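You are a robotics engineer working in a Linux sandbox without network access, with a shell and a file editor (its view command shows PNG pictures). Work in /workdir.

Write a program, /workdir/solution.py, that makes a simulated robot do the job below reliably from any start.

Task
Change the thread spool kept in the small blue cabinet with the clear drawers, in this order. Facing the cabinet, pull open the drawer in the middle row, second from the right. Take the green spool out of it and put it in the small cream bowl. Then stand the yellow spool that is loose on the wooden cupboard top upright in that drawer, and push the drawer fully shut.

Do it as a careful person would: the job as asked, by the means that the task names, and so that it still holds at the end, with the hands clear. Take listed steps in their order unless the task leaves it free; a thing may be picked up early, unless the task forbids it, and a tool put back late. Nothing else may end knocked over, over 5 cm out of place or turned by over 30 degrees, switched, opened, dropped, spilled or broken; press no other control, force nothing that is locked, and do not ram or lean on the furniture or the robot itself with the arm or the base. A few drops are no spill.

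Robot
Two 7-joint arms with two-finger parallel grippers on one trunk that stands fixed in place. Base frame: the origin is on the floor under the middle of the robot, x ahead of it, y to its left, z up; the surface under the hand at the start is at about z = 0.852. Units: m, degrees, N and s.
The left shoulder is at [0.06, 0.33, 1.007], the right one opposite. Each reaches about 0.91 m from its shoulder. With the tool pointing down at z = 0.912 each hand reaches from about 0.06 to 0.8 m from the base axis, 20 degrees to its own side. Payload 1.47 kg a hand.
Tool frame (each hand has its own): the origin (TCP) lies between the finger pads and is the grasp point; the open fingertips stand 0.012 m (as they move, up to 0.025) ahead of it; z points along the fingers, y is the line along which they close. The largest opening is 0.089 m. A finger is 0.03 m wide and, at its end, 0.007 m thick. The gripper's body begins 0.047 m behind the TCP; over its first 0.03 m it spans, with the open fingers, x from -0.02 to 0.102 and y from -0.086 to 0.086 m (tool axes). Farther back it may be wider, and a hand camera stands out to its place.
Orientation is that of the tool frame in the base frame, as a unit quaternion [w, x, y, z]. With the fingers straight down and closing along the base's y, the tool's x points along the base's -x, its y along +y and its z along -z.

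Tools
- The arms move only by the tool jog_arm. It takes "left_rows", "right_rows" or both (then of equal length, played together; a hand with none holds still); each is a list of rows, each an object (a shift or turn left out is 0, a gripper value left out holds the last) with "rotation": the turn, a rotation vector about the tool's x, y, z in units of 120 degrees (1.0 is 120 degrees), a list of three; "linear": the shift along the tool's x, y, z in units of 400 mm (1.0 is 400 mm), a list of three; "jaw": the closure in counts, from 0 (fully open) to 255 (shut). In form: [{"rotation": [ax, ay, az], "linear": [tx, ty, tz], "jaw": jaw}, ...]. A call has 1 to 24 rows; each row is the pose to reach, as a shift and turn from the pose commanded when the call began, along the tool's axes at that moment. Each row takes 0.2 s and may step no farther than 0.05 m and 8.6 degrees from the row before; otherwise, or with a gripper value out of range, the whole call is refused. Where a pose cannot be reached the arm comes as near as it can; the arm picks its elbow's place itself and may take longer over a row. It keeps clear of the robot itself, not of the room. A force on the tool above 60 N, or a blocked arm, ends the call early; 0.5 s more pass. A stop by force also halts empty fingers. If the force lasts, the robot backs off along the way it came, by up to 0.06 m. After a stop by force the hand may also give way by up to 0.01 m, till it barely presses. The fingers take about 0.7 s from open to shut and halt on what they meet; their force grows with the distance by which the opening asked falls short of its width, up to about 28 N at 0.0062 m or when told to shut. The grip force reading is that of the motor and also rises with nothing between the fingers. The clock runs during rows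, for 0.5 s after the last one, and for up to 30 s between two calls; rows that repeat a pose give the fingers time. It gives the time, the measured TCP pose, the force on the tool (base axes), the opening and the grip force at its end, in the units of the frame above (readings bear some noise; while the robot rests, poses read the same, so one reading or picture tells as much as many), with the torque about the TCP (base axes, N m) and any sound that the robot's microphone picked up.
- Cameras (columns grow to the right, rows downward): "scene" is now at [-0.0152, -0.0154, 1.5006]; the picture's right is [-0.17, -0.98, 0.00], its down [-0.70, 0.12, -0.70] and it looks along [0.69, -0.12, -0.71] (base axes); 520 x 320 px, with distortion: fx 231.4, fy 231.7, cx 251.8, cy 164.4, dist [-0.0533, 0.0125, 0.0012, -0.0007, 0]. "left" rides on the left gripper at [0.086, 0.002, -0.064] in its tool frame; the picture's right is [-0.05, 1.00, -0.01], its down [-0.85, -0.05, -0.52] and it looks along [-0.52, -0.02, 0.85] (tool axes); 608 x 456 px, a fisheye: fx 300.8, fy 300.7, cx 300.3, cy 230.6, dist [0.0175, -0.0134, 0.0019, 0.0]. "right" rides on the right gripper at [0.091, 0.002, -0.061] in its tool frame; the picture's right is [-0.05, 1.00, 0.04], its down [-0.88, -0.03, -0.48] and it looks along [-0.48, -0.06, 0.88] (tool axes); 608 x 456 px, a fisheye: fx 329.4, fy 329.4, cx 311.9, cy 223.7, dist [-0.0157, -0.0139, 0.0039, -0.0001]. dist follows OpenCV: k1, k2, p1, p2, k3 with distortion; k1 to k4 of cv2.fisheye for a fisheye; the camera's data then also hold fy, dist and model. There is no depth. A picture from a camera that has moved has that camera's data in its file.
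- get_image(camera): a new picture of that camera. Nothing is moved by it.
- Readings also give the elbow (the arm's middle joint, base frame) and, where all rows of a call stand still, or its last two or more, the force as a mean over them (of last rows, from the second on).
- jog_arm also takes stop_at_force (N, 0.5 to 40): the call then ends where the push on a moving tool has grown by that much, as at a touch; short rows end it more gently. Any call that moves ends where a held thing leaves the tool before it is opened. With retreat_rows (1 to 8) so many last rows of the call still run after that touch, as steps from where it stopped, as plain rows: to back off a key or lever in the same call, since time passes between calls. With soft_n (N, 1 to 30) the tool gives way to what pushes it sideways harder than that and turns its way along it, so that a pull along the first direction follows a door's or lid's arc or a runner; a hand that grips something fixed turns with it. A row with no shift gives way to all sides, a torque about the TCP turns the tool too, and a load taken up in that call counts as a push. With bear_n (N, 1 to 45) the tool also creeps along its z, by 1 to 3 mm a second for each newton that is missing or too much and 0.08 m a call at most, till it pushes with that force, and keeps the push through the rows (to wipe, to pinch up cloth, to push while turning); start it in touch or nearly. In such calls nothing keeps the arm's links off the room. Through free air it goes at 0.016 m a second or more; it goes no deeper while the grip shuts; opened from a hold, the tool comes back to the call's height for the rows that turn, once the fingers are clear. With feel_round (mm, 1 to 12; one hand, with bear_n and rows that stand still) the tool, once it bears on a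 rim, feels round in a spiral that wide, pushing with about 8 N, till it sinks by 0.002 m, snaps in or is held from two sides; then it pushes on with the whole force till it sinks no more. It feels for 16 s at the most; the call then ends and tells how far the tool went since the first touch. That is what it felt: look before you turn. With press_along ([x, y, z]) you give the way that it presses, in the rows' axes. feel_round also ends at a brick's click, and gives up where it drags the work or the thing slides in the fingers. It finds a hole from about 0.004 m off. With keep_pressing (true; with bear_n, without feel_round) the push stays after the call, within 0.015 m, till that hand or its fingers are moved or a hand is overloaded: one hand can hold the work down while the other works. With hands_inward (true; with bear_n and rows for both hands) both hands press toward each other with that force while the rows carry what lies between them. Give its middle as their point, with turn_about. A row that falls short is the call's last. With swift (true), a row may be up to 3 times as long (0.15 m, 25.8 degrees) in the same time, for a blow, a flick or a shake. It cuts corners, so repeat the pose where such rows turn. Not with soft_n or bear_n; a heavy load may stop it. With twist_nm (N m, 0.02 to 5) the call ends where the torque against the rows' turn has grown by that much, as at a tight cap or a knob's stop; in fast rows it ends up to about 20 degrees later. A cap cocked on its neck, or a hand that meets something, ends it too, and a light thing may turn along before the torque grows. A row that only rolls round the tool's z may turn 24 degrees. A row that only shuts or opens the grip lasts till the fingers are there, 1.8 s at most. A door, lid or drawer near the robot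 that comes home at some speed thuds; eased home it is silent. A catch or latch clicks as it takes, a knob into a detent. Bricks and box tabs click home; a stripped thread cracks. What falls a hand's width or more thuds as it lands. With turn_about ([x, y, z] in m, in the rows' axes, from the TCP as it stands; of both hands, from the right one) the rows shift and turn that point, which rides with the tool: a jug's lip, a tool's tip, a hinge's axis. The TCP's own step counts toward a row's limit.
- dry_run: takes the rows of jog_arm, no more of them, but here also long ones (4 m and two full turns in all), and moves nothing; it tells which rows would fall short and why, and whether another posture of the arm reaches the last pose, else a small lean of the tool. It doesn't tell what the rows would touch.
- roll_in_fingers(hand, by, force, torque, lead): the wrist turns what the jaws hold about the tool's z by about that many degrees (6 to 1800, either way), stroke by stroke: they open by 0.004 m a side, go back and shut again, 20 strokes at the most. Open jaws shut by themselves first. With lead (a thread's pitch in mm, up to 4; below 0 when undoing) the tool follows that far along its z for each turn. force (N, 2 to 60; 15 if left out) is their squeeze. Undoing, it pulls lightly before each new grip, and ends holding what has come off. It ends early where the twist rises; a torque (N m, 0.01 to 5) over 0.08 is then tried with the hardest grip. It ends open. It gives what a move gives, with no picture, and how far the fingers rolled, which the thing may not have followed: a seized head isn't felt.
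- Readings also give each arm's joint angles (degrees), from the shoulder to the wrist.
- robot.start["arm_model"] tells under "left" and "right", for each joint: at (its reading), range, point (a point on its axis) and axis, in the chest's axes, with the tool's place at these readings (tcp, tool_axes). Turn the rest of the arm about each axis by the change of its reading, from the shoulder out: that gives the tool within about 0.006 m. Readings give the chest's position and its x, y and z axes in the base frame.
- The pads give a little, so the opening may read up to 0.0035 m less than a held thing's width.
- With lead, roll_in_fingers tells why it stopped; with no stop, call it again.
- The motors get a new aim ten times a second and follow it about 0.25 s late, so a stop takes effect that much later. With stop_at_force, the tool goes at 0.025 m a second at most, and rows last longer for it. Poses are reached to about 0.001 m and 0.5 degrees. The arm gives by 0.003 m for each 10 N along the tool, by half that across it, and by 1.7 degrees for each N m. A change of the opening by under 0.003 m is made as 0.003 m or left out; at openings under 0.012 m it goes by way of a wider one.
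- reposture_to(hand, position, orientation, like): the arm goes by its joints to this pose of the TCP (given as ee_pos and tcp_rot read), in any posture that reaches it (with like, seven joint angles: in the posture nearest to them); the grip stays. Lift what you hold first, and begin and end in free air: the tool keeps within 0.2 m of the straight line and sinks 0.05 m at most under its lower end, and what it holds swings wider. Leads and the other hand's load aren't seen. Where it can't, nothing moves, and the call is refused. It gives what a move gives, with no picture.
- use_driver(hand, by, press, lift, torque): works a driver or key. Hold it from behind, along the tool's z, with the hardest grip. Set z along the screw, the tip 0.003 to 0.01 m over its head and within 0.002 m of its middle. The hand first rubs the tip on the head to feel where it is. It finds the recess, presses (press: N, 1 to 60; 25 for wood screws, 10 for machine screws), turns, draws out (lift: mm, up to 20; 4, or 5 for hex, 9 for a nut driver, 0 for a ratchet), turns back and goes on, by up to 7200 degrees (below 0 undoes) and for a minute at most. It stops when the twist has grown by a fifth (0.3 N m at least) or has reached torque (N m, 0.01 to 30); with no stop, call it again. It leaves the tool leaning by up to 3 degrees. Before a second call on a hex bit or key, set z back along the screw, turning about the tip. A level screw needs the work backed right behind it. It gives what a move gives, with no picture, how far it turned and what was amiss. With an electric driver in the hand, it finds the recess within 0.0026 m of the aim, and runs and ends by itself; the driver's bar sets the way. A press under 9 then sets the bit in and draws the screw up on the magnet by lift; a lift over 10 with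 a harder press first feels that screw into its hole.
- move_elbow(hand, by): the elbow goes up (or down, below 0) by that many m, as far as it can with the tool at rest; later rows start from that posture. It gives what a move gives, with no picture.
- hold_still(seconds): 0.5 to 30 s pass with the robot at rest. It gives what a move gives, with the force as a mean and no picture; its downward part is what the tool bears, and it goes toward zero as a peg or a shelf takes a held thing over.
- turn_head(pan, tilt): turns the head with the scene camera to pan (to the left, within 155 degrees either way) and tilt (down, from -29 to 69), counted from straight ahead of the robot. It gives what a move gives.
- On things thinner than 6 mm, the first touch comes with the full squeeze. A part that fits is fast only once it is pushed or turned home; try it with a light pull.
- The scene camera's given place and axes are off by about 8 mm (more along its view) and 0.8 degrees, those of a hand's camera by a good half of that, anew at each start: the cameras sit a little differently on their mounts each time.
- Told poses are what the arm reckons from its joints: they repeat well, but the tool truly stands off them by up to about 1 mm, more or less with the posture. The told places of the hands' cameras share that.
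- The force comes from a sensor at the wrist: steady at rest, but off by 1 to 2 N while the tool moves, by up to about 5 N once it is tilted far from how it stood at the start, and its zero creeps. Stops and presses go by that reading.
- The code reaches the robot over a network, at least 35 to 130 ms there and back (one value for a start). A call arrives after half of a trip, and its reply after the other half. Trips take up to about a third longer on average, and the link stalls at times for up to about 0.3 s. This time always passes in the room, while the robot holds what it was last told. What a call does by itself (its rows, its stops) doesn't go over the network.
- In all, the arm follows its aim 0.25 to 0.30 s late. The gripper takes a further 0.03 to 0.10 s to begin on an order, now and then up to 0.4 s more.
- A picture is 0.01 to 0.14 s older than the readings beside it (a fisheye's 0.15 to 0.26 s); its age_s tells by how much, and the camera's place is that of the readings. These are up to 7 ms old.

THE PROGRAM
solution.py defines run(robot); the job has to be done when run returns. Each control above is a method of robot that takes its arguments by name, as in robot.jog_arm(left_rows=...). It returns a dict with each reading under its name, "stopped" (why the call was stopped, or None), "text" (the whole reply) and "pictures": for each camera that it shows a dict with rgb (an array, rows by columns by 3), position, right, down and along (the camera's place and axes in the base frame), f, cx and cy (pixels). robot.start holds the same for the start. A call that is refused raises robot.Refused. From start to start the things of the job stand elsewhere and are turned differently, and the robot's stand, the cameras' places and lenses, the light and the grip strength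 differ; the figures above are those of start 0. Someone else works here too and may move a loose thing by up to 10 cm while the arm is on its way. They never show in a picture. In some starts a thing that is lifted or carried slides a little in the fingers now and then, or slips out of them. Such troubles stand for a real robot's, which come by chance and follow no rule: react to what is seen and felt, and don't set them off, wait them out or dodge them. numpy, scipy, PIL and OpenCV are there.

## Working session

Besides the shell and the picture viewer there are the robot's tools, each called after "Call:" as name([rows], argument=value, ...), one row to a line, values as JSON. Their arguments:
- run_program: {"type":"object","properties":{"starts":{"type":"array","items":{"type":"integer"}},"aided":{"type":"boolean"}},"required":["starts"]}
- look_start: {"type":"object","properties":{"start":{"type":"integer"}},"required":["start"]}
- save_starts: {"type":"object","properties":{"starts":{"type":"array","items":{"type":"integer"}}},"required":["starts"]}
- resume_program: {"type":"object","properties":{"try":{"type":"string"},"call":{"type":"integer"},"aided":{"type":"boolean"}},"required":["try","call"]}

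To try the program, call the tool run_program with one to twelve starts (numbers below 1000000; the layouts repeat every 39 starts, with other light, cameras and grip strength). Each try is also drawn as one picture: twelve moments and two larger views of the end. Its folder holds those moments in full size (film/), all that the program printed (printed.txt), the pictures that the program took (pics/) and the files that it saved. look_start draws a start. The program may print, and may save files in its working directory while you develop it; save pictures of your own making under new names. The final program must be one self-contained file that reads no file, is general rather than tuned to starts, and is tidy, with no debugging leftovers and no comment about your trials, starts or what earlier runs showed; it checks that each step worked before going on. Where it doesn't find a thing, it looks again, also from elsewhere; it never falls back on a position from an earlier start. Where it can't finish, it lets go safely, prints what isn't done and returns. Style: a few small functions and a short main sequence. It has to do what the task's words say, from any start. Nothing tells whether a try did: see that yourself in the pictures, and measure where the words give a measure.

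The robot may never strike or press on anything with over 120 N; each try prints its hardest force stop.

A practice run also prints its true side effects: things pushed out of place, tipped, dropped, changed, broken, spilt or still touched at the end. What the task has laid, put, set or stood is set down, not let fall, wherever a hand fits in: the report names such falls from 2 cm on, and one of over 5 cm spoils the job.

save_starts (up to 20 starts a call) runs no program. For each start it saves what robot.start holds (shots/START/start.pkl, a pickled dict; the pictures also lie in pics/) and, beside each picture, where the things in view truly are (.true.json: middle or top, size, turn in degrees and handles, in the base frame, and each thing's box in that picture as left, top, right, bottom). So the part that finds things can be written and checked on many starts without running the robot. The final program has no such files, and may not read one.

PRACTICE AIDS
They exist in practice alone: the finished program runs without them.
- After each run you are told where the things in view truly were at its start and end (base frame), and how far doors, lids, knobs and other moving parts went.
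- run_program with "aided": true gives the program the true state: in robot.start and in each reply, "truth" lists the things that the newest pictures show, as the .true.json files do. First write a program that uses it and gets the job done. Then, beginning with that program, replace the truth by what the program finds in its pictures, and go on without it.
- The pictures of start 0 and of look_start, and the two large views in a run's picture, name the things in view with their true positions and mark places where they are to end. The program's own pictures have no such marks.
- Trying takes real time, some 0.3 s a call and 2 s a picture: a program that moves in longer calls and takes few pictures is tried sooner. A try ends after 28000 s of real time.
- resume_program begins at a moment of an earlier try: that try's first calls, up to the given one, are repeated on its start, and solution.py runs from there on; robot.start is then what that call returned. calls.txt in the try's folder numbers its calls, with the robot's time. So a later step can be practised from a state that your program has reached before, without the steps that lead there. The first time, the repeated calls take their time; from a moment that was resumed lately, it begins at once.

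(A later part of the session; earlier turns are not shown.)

```bash
kill -- -$(cat /tmp/bash_jobs.1000/b036374a049a/pid) 2>/dev/null; cd /workdir; ls; wc -l dev/p*.py; cat mk.sh; cat dev/p1.py
```

```text
brief.sh
ctx.sh
dev
lg.sh
m.png
m2.png
mk.sh
o0.txt
o1.txt
pics
runs
shots
solution.py
start0
summ.py
t.py
  316 dev/p1.py
  124 dev/p2.py
  208 dev/p3.py
  219 dev/p4.py
  172 dev/p5.py
   22 dev/plan.py
 1061 total
cd /workdir; cat dev/p1.py dev/p2.py dev/p3.py dev/p4.py dev/p5.py "$@" dev/hook.py > solution.py; python3 -c "import solution"
"""Change the thread spool in the small blue cabinet.

Everything is planned in the work frame. Its origin is on the cupboard top under the middle of
the wanted drawer's shut front; x points out of the cabinet, y to the right as one faces it.
"""
import itertools
from contextlib import contextmanager
from dataclasses import dataclass, field, replace

import cv2
import numpy as np
from numpy.linalg import inv, norm
from scipy.ndimage import map_coordinates
from scipy.spatial.distance import cdist
from scipy.spatial.transform import Rotation

# The cabinet's proportions, in m at scale 1. Its place and scale are measured.
COLUMN, ROW = 0.1079, 0.0714
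LEFT_END, RIGHT_END, BACK, ROOF = -0.277, 0.169, -0.175, 0.221
TRAVEL, INNER_LENGTH, INNER_HALF, WALL = 0.132, 0.153, 0.0463, 0.004
FLOOR, RIM = 0.0837, 0.139
TAB_HEIGHT, TAB_HALF, TAB_DEPTH = 0.1153, 0.0315, 0.018

CABINET = (BACK, LEFT_END, 0), (0, RIGHT_END, ROOF)
TOP = (BACK, -0.3, -0.001), (0.275, 0.645, 0)  # the cupboard's top
BACK_WALL, LEFT_WALL = -0.208, -0.468
SPOOL_SIZE, BOWL_SIZE = (0.015, 0.046), (0.063, 0.048)  # usual radius and height; both are measured
THREAD_SHARE, THREAD_INSET = 0.86, 0.007  # the thread's share of the radius; its gap to either end
BOWL_FLOOR = 0.22  # the bowl's inner floor as a share of its height

FULL_OPENING = 0.0889
REST = np.array([0.0, -45, 0, 110, 0, 95, -160])  # joint angles: drawn in, high, looking ahead
LEAST_GAP, AMPLE_GAP = 0.002, 0.012
SAFE_HEIGHT = 0.2  # of the tool between places: a held spool clears the open drawer
LOOKOUTS = (0.06, 0, 0.1), (0.15, 0.25, 0), (0.15, -0.18, 0), (-0.08, 0.3, 0), (0.12, 0.5, 0)
AJAR = 0.025  # the drawer is pushed in this far while it is in the way
UP = np.array([0.0, 0.0, 1.0])


class Setback(Exception):
    """An attempt at a step did not work."""


@dataclass
class Cylinder:
    pose: np.ndarray  # of its middle, with z along its axis
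    radius: float
    height: float

    @property
    def place(self):
        return self.pose[:3, 3]

    @property
    def axis(self):
        return self.pose[:3, 2]

    @property
    def upright(self):
        return abs(self.axis[2]) > 0.9

    def span(self, tool):
        """Its width between the fingers of a tool in this pose."""
        return self.height if abs(self.axis @ tool[:3, 1]) > 0.7 else 2 * self.radius

    @property
    def core(self):
        """The middles of balls that fill it, in its own axes."""
        return grid([0], [0], np.linspace(-1, 1, 3) * (self.height / 2 - 0.65 * self.radius))


@dataclass
class World:
    frame: np.ndarray = field(default_factory=lambda: np.eye(4))  # work frame in the base frame
    scale: float = 1.0
    drawn: float = 0.0  # how far the drawer stands out
    things: dict = field(default_factory=dict)  # cylinders named "bowl", "green" and "yellow"
    others: list = field(default_factory=list)  # cylinders round all else to keep clear of


@dataclass
class Way:
    arm: "Arm"
    poses: np.ndarray  # of the tool, joined by straight lines: high up, close by, at the work
    joints: np.ndarray  # at the first pose
    gap: float  # to the nearest thing on the way
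    mark: float  # the higher the better; -inf if blocked or out of reach


# ---------------------------------------------------------------- geometry

def unit(v):
    return v / (norm(v, axis=-1, keepdims=True) + 1e-12)


def stack(*columns):
    return np.stack(np.broadcast_arrays(*columns), -1).astype(float)


def grid(*axes):
    return stack(*np.meshgrid(*axes, indexing="ij")).reshape(-1, len(axes))


def pose(place=(0, 0, 0), angles=(0, 0, 0)):
    """4 x 4 transforms from places and from turns about z, y and x in degrees."""
    place, angles = np.broadcast_arrays(place, angles)
    result = np.tile(np.eye(4), place.shape[:-1] + (1, 1))
    result[..., :3, :3] = Rotation.from_euler("ZYX", np.radians(angles)).as_matrix()
    result[..., :3, 3] = place
    return result


def moved(transform, points):
    return points @ transform[..., :3, :3].swapaxes(-1, -2) + transform[..., None, :3, 3]


def straddle(edges, width, count):
    """Pairs of points on either side of edges that are given as (from, to, across)."""
    return np.concatenate([np.linspace(a, b, count)[:, None] + np.outer([-width, width], across)
                           for a, b, across in edges]).reshape(-1, 3)


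def climb(score, seeds, spread, keep=1, rounds=10):
    """Maximises a score of many guesses at once from the best seeds; gives (guess, score)."""
    rng, seeds, found = np.random.default_rng(0), np.atleast_2d(seeds), []
    marks = np.concatenate([score(part) for part in np.array_split(seeds, 1 + len(seeds) // 2000)])
    for guess in seeds[np.argsort(-marks)[:keep]]:
        shape = np.eye(len(guess))
        for _ in range(rounds):
            steps = rng.multivariate_normal(np.zeros(len(guess)), shape, 128)
            best = steps[np.argsort(-score(guess + steps * spread))[:16]]
            guess = guess + best.mean(0) * spread
            shape = 0.3 * shape + 0.7 * best.T @ best / len(best)
        found.append((guess, score(guess[None])[0]))
    return max(found, key=lambda each: each[1])


def fingertip(opening):
    """How far the fingertips stand ahead of the TCP; the fingers swing on links."""
    return np.sqrt(0.055 ** 2 - (opening / 2 - 0.009) ** 2) - 0.030


# ---------------------------------------------------------------- seeing

class View:
    """A picture that can be read at points of the work frame."""

    def __init__(self, picture, world, arm=None):
        self.picture, self.world, self.arm = picture, world, arm
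        self.told = np.eye(4)
        self.told[:3] = stack(*(picture[key] for key in ("right", "down", "along", "position")))
        self.rgb = cv2.GaussianBlur(np.float32(picture["rgb"]), (0, 0), 0.7)
        self.tints = cv2.split(-np.diff(np.log(self.rgb + 10)))  # red over green, green over blue
        self.hidden = np.zeros(self.rgb.shape[:2], np.uint8)
        if arm:
            self.tool, self.opening = world.frame @ arm.tool, arm.opening
            self.hide_fingers()

    @property
    def eye(self):
        """The camera's pose in the work frame, corrected for how it sits on its mount."""
        fix = self.tool @ self.arm.mount @ inv(self.tool) if self.arm else np.eye(4)
        return inv(self.world.frame) @ fix @ self.told

    def pixels(self, points):
        lens, k = self.picture, self.picture["dist"]
        x, y, z = np.moveaxis(moved(inv(self.eye), points), -1, 0)
        off = np.hypot(x, y) + 1e-9
        if lens["model"] == "fisheye":
            radius, terms = np.arctan2(off, z), [*k[::-1], 1]
        else:
            radius, terms = off / np.maximum(z, 1e-3), [k[4], k[1], k[0], 1]
        gain = radius * np.polyval(terms, np.minimum(radius ** 2, 3)) / off
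        return lens["f"] * x * gain + lens["cx"], lens["fy"] * y * gain + lens["cy"]

    def hide_fingers(self):
        """Marks the pixels that the camera's own fingers cover."""
        y, z = self.opening / 2 - 0.002, fingertip(self.opening)
        finger = np.vstack([grid([-0.017, 0.017], [y, y + 0.013], [z + 0.002]),
                            grid([-0.017, 0.017], [y, y + 0.02], [z - 0.04]),
                            grid([-0.017, 0.017], [y - 0.01, y + 0.05], [z - 0.08])])
        for side in (1, -1):
            corners = moved(inv(self.world.frame) @ self.tool, finger * [1, side, 1])
            hull = cv2.convexHull(np.int32(stack(*self.pixels(corners))))
            cv2.fillConvexPoly(self.hidden, hull, 1)

    def reader(self, image, blur=0.0):
        """A function from points to the image's values there, NaN where they are not seen."""
        image = np.float32(image)
        image = np.where(self.hidden, np.nan, cv2.GaussianBlur(image, (0, 0), blur) if blur else image)
        return lambda points: map_coordinates(image, self.pixels(points)[::-1], order=1, cval=np.nan)

    def colour(self, name, blur=0.0):
        """A reader for how strongly a colour shows."""
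        warm, light = self.tints[0] - self.arm.cast[0], self.tints[1] - self.arm.cast[1]
        strength = {"yellow": np.clip(np.minimum(light - 0.45, 2 - 5 * abs(warm - 0.2)) / 0.45, 0, 1),
                    "green": np.tanh(np.maximum(np.minimum(-warm, light), 0) / 0.15),
                    "wood": np.minimum(warm + light - 0.28, 0.55 - warm),
                    "pale": np.clip((0.33 - abs(warm + light)) / 0.1, -1, 1),
                    "cream": np.log(self.rgb[..., 2] + 10) - abs(warm + light - 0.1)}[name]
        return self.reader(strength, blur)

    def crossings(self, points, low, high):
        """Where sight lines through points enter and leave a box at scale 1; NaN if they miss it."""
        eye = self.eye[:3, 3]
        shares = (np.array([[low], [high]]) * self.world.scale - eye) / (points - eye)
        enter, leave = shares.min(0).max(1), shares.max(0).min(1)
        return eye + np.where(enter < leave, [enter, leave], np.nan)[..., None] * (points - eye)

    def meets(self, points, box):
        return np.isfinite(self.crossings(points, *box)[0, :, 0])


def contrast(values, soft=1.0):
    """The mean step down from the first to the second of each pair of values."""
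    return np.nan_to_num(np.arcsinh((values[..., ::2] - values[..., 1::2]) / soft)).mean(-1)


def finger_outline(opening, width):
    y, z = opening / 2, fingertip(opening)
    one = straddle([((0.015, y + 0.007, z - 0.002), (0.015, y + 0.007, z - 0.012), (0, -1, 0)),
                    ((0.0145, y + 0.003, z), (0.0145, y + 0.006, z), (-0.7, 0, -0.7)),
                    ((-0.011, y, z - 0.001), (0.011, y, z - 0.001), (0, 1, -0.5)),
                    ((-0.014, y, z - 0.004), (-0.014, y, z - 0.03), (0, 1, 0))], width, 8)
    return np.vstack([one, one * [1, -1, 1]])


def calibrate(arm, views):
    """Finds how a hand's camera is shifted on its mount from where it sees the black fingers."""
    for view in views:
        view.hidden[:] = 0
    for width, spread in ((0.005, 0.007), (0.002, 0.003), (0.0006, 0.001)):
        parts = [(view.reader(view.rgb.max(2), 800 * width), inv(view.world.frame) @ view.tool,
                  finger_outline(view.opening, width)) for view in views]

        def score(shifts):
            return sum(contrast(read(moved(tool, outline - shifts[:, None])), 10)
                       for read, tool, outline in parts)

        arm.mount = pose(climb(score, np.zeros(3), spread)[0]) @ arm.mount
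    for view in views:
        view.hide_fingers()


def drawer_outlines(width):
    """Pairs (blue frame, clear front) round the drawers, less the two an open drawer blurs."""
    y, low, high = 0.0492, 0.0785, 0.1385
    one = straddle([((0, -0.04, low), (0, 0.04, low), UP),
                    ((0, -0.04, high), (0, 0.04, high), -UP),
                    ((0, -y, 0.09), (0, -y, 0.13), (0, 1, 0)),
                    ((0, y, 0.09), (0, y, 0.13), (0, -1, 0))], width, 4)
    return np.vstack([one + (-WALL, column * COLUMN, row * ROW)
                      for column in (-2, -1, 0, 1) for row in (-1, 0, 1) if column or row == 1])


def cabinet_sketch():
    """A few pairs (blue, not blue) that tell the cabinet from afar."""
    pairs = []
    for y in np.arange(-2, 2) * COLUMN:
        pairs += [(-0.03, y, ROOF), (0, y, 0.175), (BACK + 0.03, y, ROOF), (BACK, y, ROOF + 0.04),
                  (0, y, 0.005), (0.04, y, 0)]
        for z in 0.039 + np.arange(3) * ROW:
            pairs += [(0, y - COLUMN / 2, z - ROW / 2), (0, y, z), (0, y + COLUMN / 2, z), (0, y, z)]
    for y, out in ((LEFT_END, -0.04), (RIGHT_END, 0.04)):
        for x, z in ((-0.13, ROOF), (-0.05, ROOF), (0, 0.146), (0, 0.075)):
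            pairs += [(x, y - out / (2 if x else 8), z), (x if x else 0.02, y + out, z + 0.02)]
    return np.array(pairs)


def placed(guesses, points):
    """The cabinet's points for guesses of (x, y, z, turn, scale)."""
    frames = pose(guesses[:, :3], stack(guesses[:, 3], 0, 0))
    return moved(frames, points * guesses[:, 4, None, None])


def spot_cabinet(world, views):
    """Sets the work frame roughly, by a search of all the space before the robot."""
    world.frame = np.eye(4)
    masks = [sum(view.tints) < np.median(sum(view.tints)) - 0.38 for view in views]
    space = grid(np.arange(0.2, 1.3, 0.025), np.arange(-1, 1, 0.025), np.arange(0.8, 1.15, 0.025))
    votes = sum(np.nan_to_num(view.reader(mask, 10)(space)) ** 0.5 for view, mask in zip(views, masks))
    rng, weight = np.random.default_rng(0), np.float64(votes) ** 8 + 1e-12
    middles = space[rng.choice(len(space), 40000, p=weight / weight.sum())]
    facing = np.degrees(np.arctan2(middles[:, 1], middles[:, 0])) + 180
    guess = stack(*middles.T, facing + rng.uniform(-35, 35, 40000), rng.uniform(0.82, 1.1, 40000))
    guess[:, :3] = placed(guess, np.array([[0.05, 0.054, -0.18]]))[:, 0]
    for blur, spread, keep in ((4, 0.015, 12), (1.5, 0.006, 1)):
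        readers = [view.reader(mask, blur * (2 if view.arm else 1)) for view, mask in zip(views, masks)]

        def score(guesses, sketch=cabinet_sketch()):
            points = placed(guesses, sketch)
            return sum(contrast(read(points), 0.2) for read in readers)

        guess, fit = climb(score, guess, spread * np.array([1, 1, 1, 300, 2]), keep)
    world.frame, world.scale = pose(guess[:3], (guess[3], 0, 0)), guess[4]
    return fit


def fit_cabinet(world, views):
    """Refines the work frame, the scale and one hand camera's tilt; tells how well they fit."""
    tools = [inv(world.frame) @ view.tool for view in views]
    guess = np.array([0, 0, 0, 0, world.scale, 0, 0, 0])
    for width, blur, tilt in ((0.004, 2.0, 0.0), (0.002, 0.8, 0.2), (0.0012, 0.0, 0.1)):
        readers, outlines = [view.reader(-view.rgb[..., 0], blur) for view in views], drawer_outlines(width)

        def score(guesses):
            points, untilt = placed(guesses, outlines), inv(pose(angles=guesses[:, 5:]))
            return np.mean([contrast(read(moved(tool @ untilt @ inv(tool), points)), 15)
                            for read, tool in zip(readers, tools)], 0) - 0.01 * (guesses[:, 5:] ** 2).sum(1)

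        guess, fit = climb(score, guess, [width] * 3 + [150 * width, 2 * width] + [tilt] * 3, rounds=16)
    world.frame, world.scale = world.frame @ pose(guess[:3], (guess[3], 0, 0)), guess[4]
    arm, fronts = views[0].arm, drawer_outlines(0.012)[1::2] * world.scale
    arm.mount = pose(angles=guess[5:]) @ arm.mount
    arm.cast = np.nanmedian([[view.reader(tint)(fronts) for tint in view.tints] for view in views], (0, 2))
    return fit
```

```bash
cd /workdir; cat dev/p2.py dev/p3.py
```

```text
def see_drawer(world, views):
    """How far the drawer stands out, from how much of the blue frame and of the wood it pales."""
    bars = np.outer([-1, 1], COLUMN / 2 + np.array([-0.002, 0, 0.002])).ravel()
    points = world.scale * np.vstack([grid([-WALL], bars, np.arange(0.004, RIM, 0.002)),
                                      grid([-WALL], np.arange(-0.15, 0.15, 0.003), [0.005, 0.072, 0.075]),
                                      grid(np.arange(0.01, 0.15, 0.004), np.arange(-0.15, 0.15, 0.03), [0])])
    guesses, marks = np.arange(0, TRAVEL * world.scale, 0.001), 0
    for view in views:
        passes = view.crossings(points, (-1, -INNER_HALF - WALL, FLOOR - WALL), (1, INNER_HALF + WALL, RIM))
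        marks += (guesses[:, None] > passes[..., 0].min(0)) @ np.nan_to_num(view.colour("pale")(points))
    return guesses[marks.argmax()]


def free_top(world, margin, step=0.01):
    """Points on the cupboard top at least this far from the cabinet and from the edges."""
    (back, left, _), (front, right, _) = np.array(TOP) * world.scale + [[margin], [-margin]]
    points = grid(np.arange(back, front, step), np.arange(left, right, step), [0])
    return points[(points[:, 0] > margin) | (points[:, 1] > RIGHT_END * world.scale + margin)]


def over_bowl(world, points, share=0.8):
    bowl = world.things["bowl"]
    return norm((points - bowl.place)[..., :2], axis=-1) < share * bowl.radius


def see_bowl(world, views):
    """The bowl, from its pale rim; None if it isn't seen."""
    turns = np.linspace(0, 2 * np.pi, 40, endpoint=False)
    circle = np.repeat(stack(np.cos(turns), np.sin(turns), 0), 2, 0)
    guess = stack(*free_top(world, 0.04).T[:2], *np.array(BOWL_SIZE) * world.scale)
    for width, blur, keep in ((0.01, 2, 3), (0.004, 1, 1), (0.002, 0, 1)):
        readers = [view.colour("cream", blur) for view in views]

        def marks(guesses):
            x, y, radius, height = guesses.T
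            points = stack(x, y, height)[:, None] + circle * (radius[:, None] + np.tile([-width, width], 40))[..., None]
            odd = 8 * ((guesses[:, 2:] / BOWL_SIZE / world.scale - 1) ** 2).sum(1)
            return np.array([contrast(read(points), 0.13) for read in readers]) - odd

        guess, _ = climb(lambda guesses: marks(guesses).mean(0), guess, width / 2, keep)
    world.q = marks(guess[None]).max()
    x, y, radius, height = guess
    return Cylinder(pose((x, y, height / 2)), radius, height) if marks(guess[None]).max() > 1.1 else None


def thread_outline(poses, radius, height, eye, width):
    """Pairs (thread, not thread) round what an eye sees of the thread on each of these spools."""
    middle, axis = poses[:, :3, 3], poses[:, :3, 2]
    sight, width = unit(eye - middle), np.maximum(width, 0.006 * norm(eye - middle, axis=1))
    steep = (axis * sight).sum(1)
    axis = axis * np.where(steep < 0, -1, 1)[:, None]
    side = unit(np.cross(axis, sight))
    turns, half = np.radians(np.linspace(-50, 50, 5)), height / 2 - THREAD_INSET
    reach = width / np.sqrt(1.05 - steep ** 2)
    points = [stack(0, sign * (THREAD_SHARE * radius + out * width), level * half)
              for sign in (-1, 1) for level in np.linspace(-0.8, 0.2, 5) for out in (-1, 1)]
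    points += [stack(wide * radius * np.cos(turn), wide * radius * np.sin(turn), end * (half + out * reach))
               for end, wide in ((1, 1), (-1, THREAD_SHARE)) for turn in turns for out in (-1, 1)]
    return middle[:, None] + np.stack(points, 1) @ np.stack([np.cross(side, axis), side, axis], 1)


def fit_spool(views, colour, seeds):
    """The best spool from seeds of (x, y, lowest z, turn, tilt, radius, height), and its mark."""
    def spools(guesses):
        x, y, low, turn, tilt, radius, height = guesses.T
        z = low + radius * abs(np.sin(np.radians(tilt))) + height / 2 * abs(np.cos(np.radians(tilt)))
        return pose(stack(x, y, z), stack(turn, tilt, 0)), radius, height

    guess, usual, freedom = seeds, seeds[0, 5:], np.array([0.7, 0.7, 0, 3000, 0, 0.2, 0.6])
    for width, blur, keep in ((0.006, 1.5, 2), (0.003, 0.5, 1), (0.0013, 0, 1)):
        readers = [(view.colour(colour, blur), view.eye[:3, 3]) for view in views]

        def marks(guesses):
            odd = ((guesses[:, 5:] / usual - 1) ** 2).sum(1)
            return np.array([contrast(read(thread_outline(*spools(guesses), eye, width)))
                             for read, eye in readers]) - 1.5 * odd

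        guess, _ = climb(lambda guesses: marks(guesses).mean(0), guess, width * freedom, keep)
    return Cylinder(*(part[0] for part in spools(guess[None]))), marks(guess[None]).max()


def see_spool(world, views, colour):
    """The spool, standing or lying on the top, in the bowl or in the drawer; None if it isn't seen."""
    top, fits, size = free_top(world, 0, 0.008), [], np.array(SPOOL_SIZE) * world.scale
    top[over_bowl(world, top), 2] = BOWL_FLOOR * world.things["bowl"].height
    drawer = grid(np.arange(-0.005, world.drawn, 0.005), np.arange(-0.035, 0.036, 0.005), [FLOOR * world.scale])
    for spots in (top, drawer):
        votes = sum(np.nan_to_num(view.colour(colour, 3)(spots + 0.017 * UP)) for view in views)
        spots = spots[np.argsort(-votes)[:150]]
        fits += [fit_spool(views, colour, stack(*spots.T, *angles, *size))
                 for angles in ((0, 0), (0, 90), (60, 90), (120, 90))]
    spool, mark = max(fits, key=lambda fit: fit[1] + 0.05 * fit[0].upright)
    world.q = np.array([f[1] for f in fits])
    return spool if mark > 0.3 else None


def see_others(world, views):
    """Whatever else stands on the top, as cylinders at the places that hide the wood in all views."""
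    readers = [view.colour("wood") for view in views]

    def filled(points):
        return ~np.any([read(points) > 0 for read in readers], 0)

    points, levels = free_top(world, 0.01, 0.005) + 0.045 * UP, np.arange(0.06, 0.24, 0.005)
    points, screen, found = points[~over_bowl(world, points, 1.2) & filled(points)], CABINET, []
    watched = np.array([np.isfinite(read(points)) & view.meets(points, TOP) for view, read in zip(views, readers)])
    while True:
        watched &= [~view.meets(points, screen) for view in views]
        left = points[watched.any(0)]
        near = cdist(left, left) < 0.04
        if near.sum(1).max(initial=0) < 50:
            return found
        x, y, _ = left[near[near.sum(1).argmax()]].mean(0)
        height = levels[np.cumsum(filled(stack(x, y, levels)) - 0.4).argmax()] + 0.005
        found.append(Cylinder(pose((x, y, height / 2)), 0.04, height))
        screen = np.array([(x - 0.04, y - 0.04, 0), (x + 0.04, y + 0.04, height)]) / world.scale


def see(world, views, name):
    if views:
        return see_bowl(world, views) if name == "bowl" else see_spool(world, views, name)
    return None


# ---------------------------------------------------------------- planning

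def solids(world):
    """The room as boxes (low corner, high corner) and rings (x, y, inner, outer, height)."""
    front, side = world.drawn / world.scale, INNER_HALF + WALL
    rear = front - INNER_LENGTH - WALL
    boxes = [((-9, -9, -9), (9, 9, 0)),
             ((-9, -9, 0), (BACK_WALL, 9, 9)),
             ((-9, -9, 0), (9, LEFT_WALL, 9)),
             ((BACK, LEFT_END, 0), (0, -side, ROOF)),
             ((BACK, side, 0), (0, RIGHT_END, ROOF)),
             ((BACK, -side, 0), (0, side, FLOOR)),
             ((BACK, -side, RIM), (0, side, ROOF)),
             ((rear, -side, FLOOR - WALL), (front, side, FLOOR)),
             ((rear, -side, FLOOR), (front, -INNER_HALF, RIM)),
             ((rear, INNER_HALF, FLOOR), (front, side, RIM)),
             ((front - WALL, -side, FLOOR), (front, side, RIM))]
    for x, left, right, row in ((front, -TAB_HALF, TAB_HALF, 0),
                                (0, LEFT_END, TAB_HALF - COLUMN, 0), (0, COLUMN - TAB_HALF, RIGHT_END, 0),
                                (0, LEFT_END, RIGHT_END, -1), (0, LEFT_END, RIGHT_END, 1)):
        z = TAB_HEIGHT + row * ROW
        boxes.append(((x, left, z - 0.002), (x + TAB_DEPTH, min(right, COLUMN + TAB_HALF), z + 0.002)))
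    rings = [(*other.place[:2], 0, other.radius, other.height) for other in world.others]
    for name, thing in world.things.items():
        if name == "bowl":
            rings += [(*thing.place[:2], inner * thing.radius, thing.radius + 0.003, level * thing.height)
                      for inner, level in ((0, BOWL_FLOOR), (0.5, 0.4), (0.68, 0.65), (0.84, 1.1))]
        else:
            rings.append((*thing.place[:2], 0, 0.025, thing.place[2] + 0.025))
    return np.array(boxes) * world.scale, rings


def clearance(world, transforms, balls):
    """The least gap between the room and balls (x, y, z, radius) carried by each transform."""
    x, y, z = np.float32(np.moveaxis(moved(transforms, balls[..., :3]), -1, 0)).copy()
    boxes, rings = solids(world)
    least = np.full(x.shape, np.float32(9))

    def beyond(values, low, high):
        return (values - np.clip(values, float(low), float(high))) ** 2

    for low, high in boxes:
        least = np.minimum(least, sum(map(beyond, (x, y, z), low, high)))
    for cx, cy, inner, outer, height in rings:
        least = np.minimum(least, beyond(np.hypot(x - float(cx), y - float(cy)), inner, outer) + beyond(z, 0, height))
    return (np.sqrt(least) - balls[..., 3]).min(-1)


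def balls_of(*groups):
    return np.vstack([stack(*np.atleast_2d(points).T, radius) for points, radius in groups])


class Arm:
    """One arm: its readings in the work frame, its shape, its kinematics and its plain moves."""

    def __init__(self, robot, name, state, world):
        self.robot, self.name, self.state, self.world = robot, name, state, world
        self.model = {key: np.array(value) for key, value in robot.start["arm_model"][name].items()}
        self.mount = np.eye(4)  # correction of the camera's told pose, in tool axes
        self.told_eye = inv(self.tool) @ View(robot.start["pictures"][name], world).eye
        self.cast = np.zeros(2)  # the tints that its camera gives to grey
        self.load = None  # the spool in the hand, in tool axes

    @property
    def tool(self):
        result = pose(self.state[self.name + "_ee_pos"])
        result[:3, :3] = Rotation.from_quat(np.roll(self.state[self.name + "_tcp_rot"], -1)).as_matrix()
        return inv(self.world.frame) @ result

    @property
    def joints(self):
        return np.array(self.state[self.name + "_joint angles"])

    @property
    def opening(self):
        return self.state[self.name + "_opening"]

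    def hand(self, opening, load=None):
        """Fingers, gripper, camera and a held spool as balls in tool axes."""
        links = [(0, 0.008, -0.045), (0, 0.017, -0.057), (0, 0.025, -0.062),
                 (0, 0.034, -0.065), (0, 0.042, -0.068), (0, 0.038, -0.078)]
        finger = balls_of((grid([-0.012, 0.012], [0.0035], np.linspace(-0.036, -0.003, 8)), 0.0035),
                          (grid([-0.006, 0, 0.006], [0.0035], [-0.003]), 0.0035),
                          (grid([-0.005, 0.005], [0.0075], np.linspace(-0.04, -0.013, 5)), 0.005),
                          (grid([-0.005, 0.005], [0.008], [-0.05, -0.06]), 0.009),
                          (links, 0.007)) + (0, opening / 2, fingertip(opening), 0)
        camera = (self.mount @ self.told_eye @ (0, 0, -0.0125, 1))[:3]
        body = [(grid([-0.011, 0.011], np.linspace(-0.04, 0.04, 7), [-0.056, -0.07]), 0.011),
                (grid([0], [-0.018, 0.018], [-0.1, -0.125]), 0.032),
                (grid([0], [0], [-0.15, -0.18]), 0.042),
                (grid([-0.049], [-0.01, 0.01], np.linspace(-0.111, -0.082, 4)), 0.008),
                (np.linspace(camera, (0.033, 0, -0.115), 7), 0.007), (camera, 0.021)]
        if load:
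            body.append((moved(load.pose, load.core), load.radius))
        return np.vstack([finger, finger * (1, -1, 1, 1), balls_of(*body)])

    def forward(self, joints):
        """Tool poses, and a point on and the direction of each joint's axis, for rows of angles."""
        model, points, axes = self.model, [], []
        link = np.tile(inv(self.world.frame) @ pose(self.state["chest position"]), (len(joints), 1, 1))
        for point, axis, angles in zip(model["point"], unit(model["axis"]), (joints - model["at"]).T):
            points.append(moved(link, point[None])[:, 0])
            axes.append(link[:, :3, :3] @ axis)
            link[:, :3, :3] @= Rotation.from_rotvec(np.outer(np.radians(angles), axis)).as_matrix()
            link[:, :3, 3] = points[-1] - link[:, :3, :3] @ point
        tool = pose(model["tcp"])
        tool[:3, :3] = model["tool_axes"].T
        return link @ tool, np.stack(points, 1), np.stack(axes, 1)

    def solve(self, goals, joints=None):
        """Joint angles for tool poses, with the elbow up, and whether each pose is reached."""
        low, high = (self.model["range"] + (7, -7)).T
        low[3] = 28
        if joints is None:
            wrists = (self.world.frame @ goals @ (0, 0, -0.2, 1))[:, :3] - self.model["point"][0]
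            joints = np.tile([0.0, 0, 0, 100, 0, 80, 0], (len(goals), 1))
            joints[:, 0] = np.degrees(np.arctan2(wrists[:, 1], wrists[:, 0])) * self.model["axis"][0, 2]
            tools, _, axes = self.forward(joints)
            now, wanted = tools[:, :3, 1], goals[:, :3, 1]
            joints[:, 6] = np.degrees(np.arctan2((np.cross(now, wanted) * axes[:, 6]).sum(1),
                                                 (now * wanted).sum(1)))
        joints, busy = np.clip(joints, low, high), np.arange(len(goals))
        for _ in range(30):
            tools, points, axes = self.forward(joints[busy])
            turn = Rotation.from_matrix(goals[busy, :3, :3] @ tools[:, :3, :3].swapaxes(1, 2))
            error = np.hstack([goals[busy, :3, 3] - tools[:, :3, 3], 0.2 * turn.as_rotvec()])
            slopes = np.concatenate([np.cross(axes, tools[:, None, :3, 3] - points), 0.2 * axes], 2)
            ease = np.where((joints[busy] > low) & (joints[busy] < high), (1, 1, 0.1, 1, 1, 1, 1), 0.002)
            eased = slopes * ease[..., None]
            step = eased @ np.linalg.solve(slopes.swapaxes(1, 2) @ eased + 1e-5 * np.eye(6), error[..., None])
            step = np.degrees(step[..., 0])
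            joints[busy] = np.clip(joints[busy] + step / np.maximum(1, abs(step).max(1)[:, None] / 15), low, high)
            busy = busy[norm(error, axis=1) > 3e-4]
            if not len(busy):
                break
        return joints, ~np.isin(np.arange(len(goals)), busy)

    def limbs(self, joints):
        """The arm from the elbow to the gripper as balls, for rows of angles."""
        tools, points, axes = self.forward(joints)
        elbow, wrist, along = points[:, 3], points[:, 4], tools[:, :3, 2]
        forearm = axes[:, 4] * ((elbow - wrist) * axes[:, 4]).sum(1)[:, None]
        outward = -axes[:, 5] * self.model["axis"][0, 2]
        parts = [(elbow + side * axes[:, 3], 0.065) for side in (-0.06, 0.06)]
        parts += [(wrist + share * forearm, 0.06) for share in (0, 0.6, 0.8, 1)]
        parts += [(wrist + share * forearm + out * outward, 0.05) for share, out in ((0, 0.085), (0.2, 0.07), (0.4, 0.04))]
        parts += [(points[:, 6] + ahead * along, 0.05) for ahead in (-0.115, -0.06, 0)]
        return np.stack([stack(*middle.T, radius) for middle, radius in parts], 1)

    def move(self, control, **arguments):
        """Calls a control; tells whether it ran to its end, and notices a lost spool."""
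        try:
            self.state.update(getattr(self.robot, control)(**arguments))
        except self.robot.Refused as refusal:
            raise Setback(refusal) from refusal
        if self.load and self.state["stopped"]:
            self.state.update(self.robot.hold_still(seconds=0.5), stopped=self.state["stopped"])
        if self.load and self.opening < self.load.radius:
            self.load = None
        return not self.state["stopped"]

    def grip(self, opening):
        self.move("jog_arm", **{self.name + "_rows": [{"jaw": round(255 * (1 - opening / FULL_OPENING))}]})

    def glide(self, goal, step=0.02, **limits):
        """Moves the tool in a straight line; tells whether it got there without a stop."""
        change, load = inv(self.tool) @ goal, self.load
        shift, turn = change[:3, 3], np.degrees(Rotation.from_matrix(change[:3, :3]).as_rotvec())
        count = min(24, 1 + int(max(norm(shift) / step, norm(turn) / 6)))
        rows = [{"linear": (share * shift / 0.4).tolist(), "rotation": (share * turn / 120).tolist()}
                for share in np.arange(1, count + 1) / count]
        through = self.move("jog_arm", **{self.name + "_rows": rows}, **limits)
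        return through if limits or self.load is load else self.glide(goal, step)

    def touch(self, goal, force, slack=0.012):
        """Moves toward a pose, slowly near it; tells whether it met something just there."""
        ahead = slack * unit(goal[:3, 3] - self.tool[:3, 3])
        return (self.glide(pose(-ahead) @ goal, stop_at_force=force + 3)
                and not self.glide(pose(ahead) @ goal, 0.0015, stop_at_force=force))

    def swing(self, joints):
        """Moves by the joints, in stages short enough for the robot to accept."""
        count = 1 + int((abs(joints - self.joints) / (45, 60, 60, 70, 60, 60, 120)).max())
        stages = np.linspace(self.joints, joints, count + 1)[1:]
        for stage, tool in zip(stages, self.world.frame @ self.forward(stages)[0]):
            turn = np.roll(Rotation.from_matrix(tool[:3, :3]).as_quat(), 1)
            if not self.move("reposture_to", hand=self.name, position=tool[:3, 3].tolist(),
                             orientation=turn.tolist(), like=stage.tolist()):
                raise Setback(self.state["stopped"])

    def travel(self, joints):
        """Goes to a posture by the lowest of a few arched ways that keeps clear of the room."""
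        ways, gaps = [], []
        for first, last in sorted(itertools.product((0, 5, 12, 25), repeat=2), key=sum):
            lifted = [end - lift * np.eye(7)[1] for end, lift in ((self.joints, first), (joints, last)) if lift]
            ways.append([*lifted, joints])
            passed = np.vstack([np.linspace(a, b, 40) for a, b in zip([self.joints, *lifted], ways[-1])])
            gaps.append(min(clearance(self.world, self.forward(passed)[0], self.hand(self.opening, self.load)).min(),
                            clearance(self.world, np.eye(4), self.limbs(passed)).min(), 0.02))
        for stage in ways[np.argmax(np.array(gaps) > max(gaps) - 0.004)]:
            self.swing(stage)

    def look(self):
        self.move("hold_still", seconds=0.5)
        self.state.update(self.robot.get_image(camera=self.name))
        return View(self.state["pictures"][self.name], self.world, self)
```

```bash
cd /workdir; cat dev/p4.py
```

```text
def stages(paths):
    """The poses all along each of these paths, from the end back to the start."""
    keys = paths.swapaxes(0, 1)[::-1]
    return [keys[0], *(stage for a, b in zip(keys, keys[1:]) for stage in np.linspace(a, b, 6)[1:])]


def rate(world, arm, paths, opening, merits=0.0, room=AMPLE_GAP):
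    """Ways for paths of tool poses, marked by their gaps to the room and by the arm's posture."""
    gaps, hand = np.full(len(paths), np.minimum(room, AMPLE_GAP)), arm.hand(opening)
    for stage in stages(paths):
        free = gaps > LEAST_GAP
        gaps[free] = np.minimum(gaps[free], clearance(world, stage[free], hand))
    resting = np.vstack([arm.partner.limbs(REST[None])[0],
                         [*arm.partner.forward(REST[None])[0][0, :3] @ (0.02, 0, -0.06, 1), 0.1]])
    joints = np.zeros((paths.shape[1], len(paths), 7))
    for index, stage in enumerate(paths.swapaxes(0, 1)):
        free = gaps > LEAST_GAP
        if free.any():
            joints[index, free], reached = arm.solve(stage[free], joints[index - 1, free] if index else None)
            limbs = arm.limbs(joints[index, free])
            apart = norm(limbs[:, :, None, :3] - resting[:, :3], axis=-1) - limbs[:, :, None, 3] - resting[:, 3]
            room = np.minimum(clearance(world, np.eye(4), limbs) - 0.005, apart.min((1, 2)) - 0.04)
            gaps[free] = np.where(reached, np.minimum(gaps[free], room), 0)
    strain = (np.maximum(0, 50 - joints[..., 3]) + np.maximum(0, 25 - joints[..., 5])
              + np.maximum(0, abs(joints[..., 6]) - 160) + abs(joints[..., 2])).mean(0) / 100
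    effort = abs(joints[0] - arm.joints) @ (1, 1, 1, 1, 1, 1, 3) / 2000
    marks = np.where(gaps > LEAST_GAP, np.log(np.maximum(gaps, LEAST_GAP)) - strain - effort + merits, -np.inf)
    return [Way(arm, *each) for each in zip(paths, joints[0], gaps, marks)]


def best(ways):
    return max((way for way in ways if way.mark > -np.inf), key=lambda way: way.mark, default=None)


def approach(ends, lifts):
    """Paths that come down from a safe height and go the last stretch to their ends against lifts."""
    near = pose(0.06 * lifts) @ ends
    high = pose(stack(0.03, 0, np.maximum(0.04, SAFE_HEIGHT - near[:, 2, 3]))) @ near
    return np.stack([high, near, ends], 1)


def holds_of(spool, by_ends):
    """Tool poses on a spool's upper flange or its two ends, in its axes, and how safely each holds."""
    pitch, aside, depth = grid(np.arange(-90, 91, 10), [-0.008, 0, 0.008], [0.004, 0.009, 0.016, 0.024]).T
    contacts = (pose(angles=stack(90 + pitch, 0, 90)) if by_ends
                else pose((0, 0, spool.height / 2 - 0.002), stack(0, pitch, 180)))
    merits = np.log(depth) - 40 * abs(aside) - (spool.upright or by_ends) * abs(pitch - 15) / 50
    return contacts @ pose(stack(aside, 0, depth - fingertip(spool.span(spool.pose @ contacts[0])))), merits


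def reaches(world, arm, spool, holds, frames, merits=0.0):
    """For each hold, the best way to the spool where it rests in any of these frames."""
    hold, frame, straight_up = np.int32(grid(range(len(holds)), range(len(frames)), (0, 1)).T)
    ends = frames[frame] @ holds[hold]
    paths = approach(ends, np.where(straight_up[:, None], UP, -ends[:, :3, 2]))
    room = np.min([clearance(world, stage, balls_of((spool.core, spool.radius)))
                   for stage in stages(paths @ inv(holds)[hold, None])[2:]], 0)
    ways = rate(world, arm, paths, spool.span(spool.pose @ holds[0]) + 2 * LEAST_GAP,
                np.full(len(frames), merits)[frame] + 0.4 * straight_up, room * (ends[:, 2, 2] < -0.1))
    return [best(some) for some in np.reshape(ways, (len(holds), -1))]


def ways_to_put(world, arm, spool, holds, spot):
    """For each hold, the best way to stand the spool on a spot; outside the drawer it may lie."""
    turn, tilt = grid(np.arange(0, 360, 15), [0] if in_drawer(world, spot) else [0, -90, 90]).T
    middles = spot + np.outer(np.where(tilt, spool.radius, spool.height / 2), UP)
    return reaches(world, arm, spool, holds, pose(middles, stack(turn, tilt, 0)), -abs(tilt) / 10)


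def way_to_take(world, arms, colour, spot):
    """The best way to a spool with a hold in which it can also be put on a spot."""
    spool, world, ways = world.things[colour], without(world, colour), []
    heading = np.degrees(np.arctan2(spool.axis[1], spool.axis[0]))
    angles = (np.arange(0, 360, 15), [0]) if spool.upright else (heading + [0, 180], [-90, 90])
    for arm, by_ends in itertools.product(arms, {False, not spool.upright}):
        holds, merits = holds_of(spool, by_ends)
        takes = reaches(world, arm, spool, holds, pose(spool.place, grid(*angles, [0])))
        some = [index for index, take in enumerate(takes) if take]
        puts = ways_to_put(world, arm, spool, holds[some], spot) if some else []
        ways += [replace(takes[index], mark=takes[index].mark + put.mark + merits[index])
                 for index, put in zip(some, puts) if put]
    return best(ways)


def way_to_nudge(world, arms, colour):
    """The best way to set the shut fingertips on a spool's rear edge and drag it into the open."""
    spool, inside = world.things[colour], in_drawer(world, world.things[colour].place)
    drag = (((0.55 * world.drawn, 0, 0) if inside else free_spot(world)) - spool.place) * (0.8, 0.8, 0)
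    drag[0] *= not (inside and spool.upright)
    drag *= min(1, 0.04 / norm(drag))
    length = np.array([0.005, 0, 0]) if spool.upright else 0.45 * spool.height * spool.axis
    turn, pitch, back, along = grid(np.arange(-90, 91, 45), np.arange(15, 56, 10),
                                    np.linspace(-0.006, spool.radius - 0.006, 12), [-1, 0, 1]).T
    top = spool.place + UP * (spool.height / 2 if spool.upright else spool.radius)
    ends = (pose(top + np.outer(along, length) - np.outer(back, unit(drag)), stack(turn, pitch, 180))
            @ pose((-0.015, 0, -fingertip(0))))
    paths = np.hstack([approach(ends, -ends[:, :3, 2]), approach(pose(drag) @ ends, -ends[:, :3, 2])[:, :0:-1]])
    merits = 300 * back - abs(along) - abs(turn) / 100 - abs(pitch - 35) / 50
    return best(way for arm in arms for way in rate(without(world, colour), arm, paths, 0, merits))


def opening_for(world, way, spool):
    """How wide the fingers can open round a spool without losing the room that a way has."""
    passed, span = np.vstack(stages(way.poses[None])), spool.span(way.poses[2])
    plays = [play for play in np.linspace(0.004, 0.01, 7)
             if clearance(world, passed, way.arm.hand(span + 2 * play)).min() > 0.7 * min(play, way.gap)]
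    return span + 2 * max(plays, default=0.003)


def without(world, name):
    return replace(world, things={key: thing for key, thing in world.things.items() if key != name})


def in_drawer(world, place):
    return place[2] > (FLOOR - WALL) * world.scale


def free_spot(world):
    """A spot on the top with room all round, within easy reach."""
    points = free_top(world, 0.05)
    room = clearance(replace(world, drawn=TRAVEL * world.scale), pose(points), balls_of((0.09 * UP, 0)))
    return points[np.argmax(room - 0.1 * norm(moved(world.frame, points)[:, :2] - (0.48, 0), axis=1))]


def spots_for(world, colour):
    """Where a spool belongs, and a spot where it can be taken anew with a better hold."""
    bowl = world.things["bowl"]
    homes = {"green": (*bowl.place[:2], BOWL_FLOOR * bowl.height),
             "yellow": (world.drawn - 0.4 * TRAVEL * world.scale, 0, FLOOR * world.scale)}
    return np.array(homes[colour]), free_spot(world)


# ---------------------------------------------------------------- looking round

def go(arm, joints):
    """Takes an arm to a posture, after the other one has made room."""
    if abs(arm.partner.joints - REST).max() > 15:
        arm.partner.travel(REST)
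    arm.travel(joints)


def peer(world, arms, target, distance=0.2, lean=15):
    """A free view of a place from about this distance, with the tool leaning about that much."""
    turn, pitch, farther = grid(np.arange(-90, 91, 15), np.arange(-15, 46, 10), [0, 0.05, 0.1, 0.2]).T
    merits, ways = -(abs(turn) + 2 * abs(pitch - lean)) / 100 - 5 * farther, []
    sights = np.outer(distance + farther, unit(np.array([-0.4, 0, 1])))
    aims = pose(target, stack(turn, pitch, 180))
    free = clearance(world, aims, stack(*np.linspace(-0.07 * unit(sights), -sights, 10).T, 0)) > 0.012
    for arm in arms:
        tools = aims @ pose(-arm.told_eye[:3, 3] - sights)
        room = np.minimum(clearance(world, tools, arm.hand(arm.opening, arm.load)) - 0.01, tools[:, 2, 3] - 0.13)
        ways += rate(world, arm, tools[:, None], arm.opening, merits + 2 * free, room)
    way = best(ways)
    if not way:
        return []
    go(way.arm, way.joints)
    return [way.arm.look()]


def measure_drawer(world, arms):
    views = peer(world, arms, (0.02, 0, TAB_HEIGHT * world.scale), 0.22)
    if not views:
        raise Setback("no camera gets to see the drawer")
    return see_drawer(world, views)


def note(world, views, name):
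    """Looks for a thing in these views, and remembers where it is."""
    thing = see(world, views, name)
    if thing:
        world.things[name] = thing
    return thing


def locate(world, arms, name):
    """Finds a thing from close by, where it was last or else anywhere on the top."""
    aims = [(aim, 0.33) for aim in np.array(LOOKOUTS) * world.scale]
    if name in world.things:
        aims = [(world.things[name].place, distance) for distance in (0.2, 0.33)] + aims
    for aim, distance in aims:
        thing = note(world, peer(world, arms, aim, distance), name)
        if thing and (distance > 0.2 or norm(thing.place - aim) > 0.04):
            thing = note(world, peer(world, arms, thing.place), name)
        if thing:
            return thing
    return None


def survey(robot, world, arms):
    """Calibrates the hand cameras, and finds the cabinet and what stands round it."""
    views = [View(robot.get_image(camera="scene")["pictures"]["scene"], world)]
    for arm in arms:
        views.append(arm.look())
        arm.swing(arm.joints * (0, 1, 0, 1, 0, 1, 1))  # ahead first, which keeps the elbow in
        arm.swing(REST)
        views.append(arm.look())
        calibrate(arm, views[-2:])
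    for pan in (0, 40, -40):
        robot.turn_head(pan=pan, tilt=45)
        views.append(View(robot.get_image(camera="scene")["pictures"]["scene"], world))
        if spot_cabinet(world, views) > 2.5:
            break
    else:
        raise Setback("the cabinet is not to be seen")
    world.things, world.others = {}, [Cylinder(pose((0, 0.3, 0)), 0.6, 0.22)]  # all of the top, till it is known
    for arm, sides in zip(arms[::-1], ((0.62, 0.25), (-0.05,))):
        for y in sides:
            views += peer(world, [arm], world.scale * np.array([0.05, y, 0]), 0.42, -5)
        views += peer(world, [arm], world.scale * TAB_HEIGHT * UP, 0.25)
        if fit_cabinet(world, [view for view in views if view.arm is arm]) < 0.3:
            raise Setback("the cabinet's drawers are not made out")
    views = [view for view in views if view.arm]
    if not (note(world, views, "bowl") or locate(world, arms, "bowl")):
        raise Setback("the bowl is not to be seen")
    world.others = see_others(world, views)
    note(world, views, "yellow")
    return True
```

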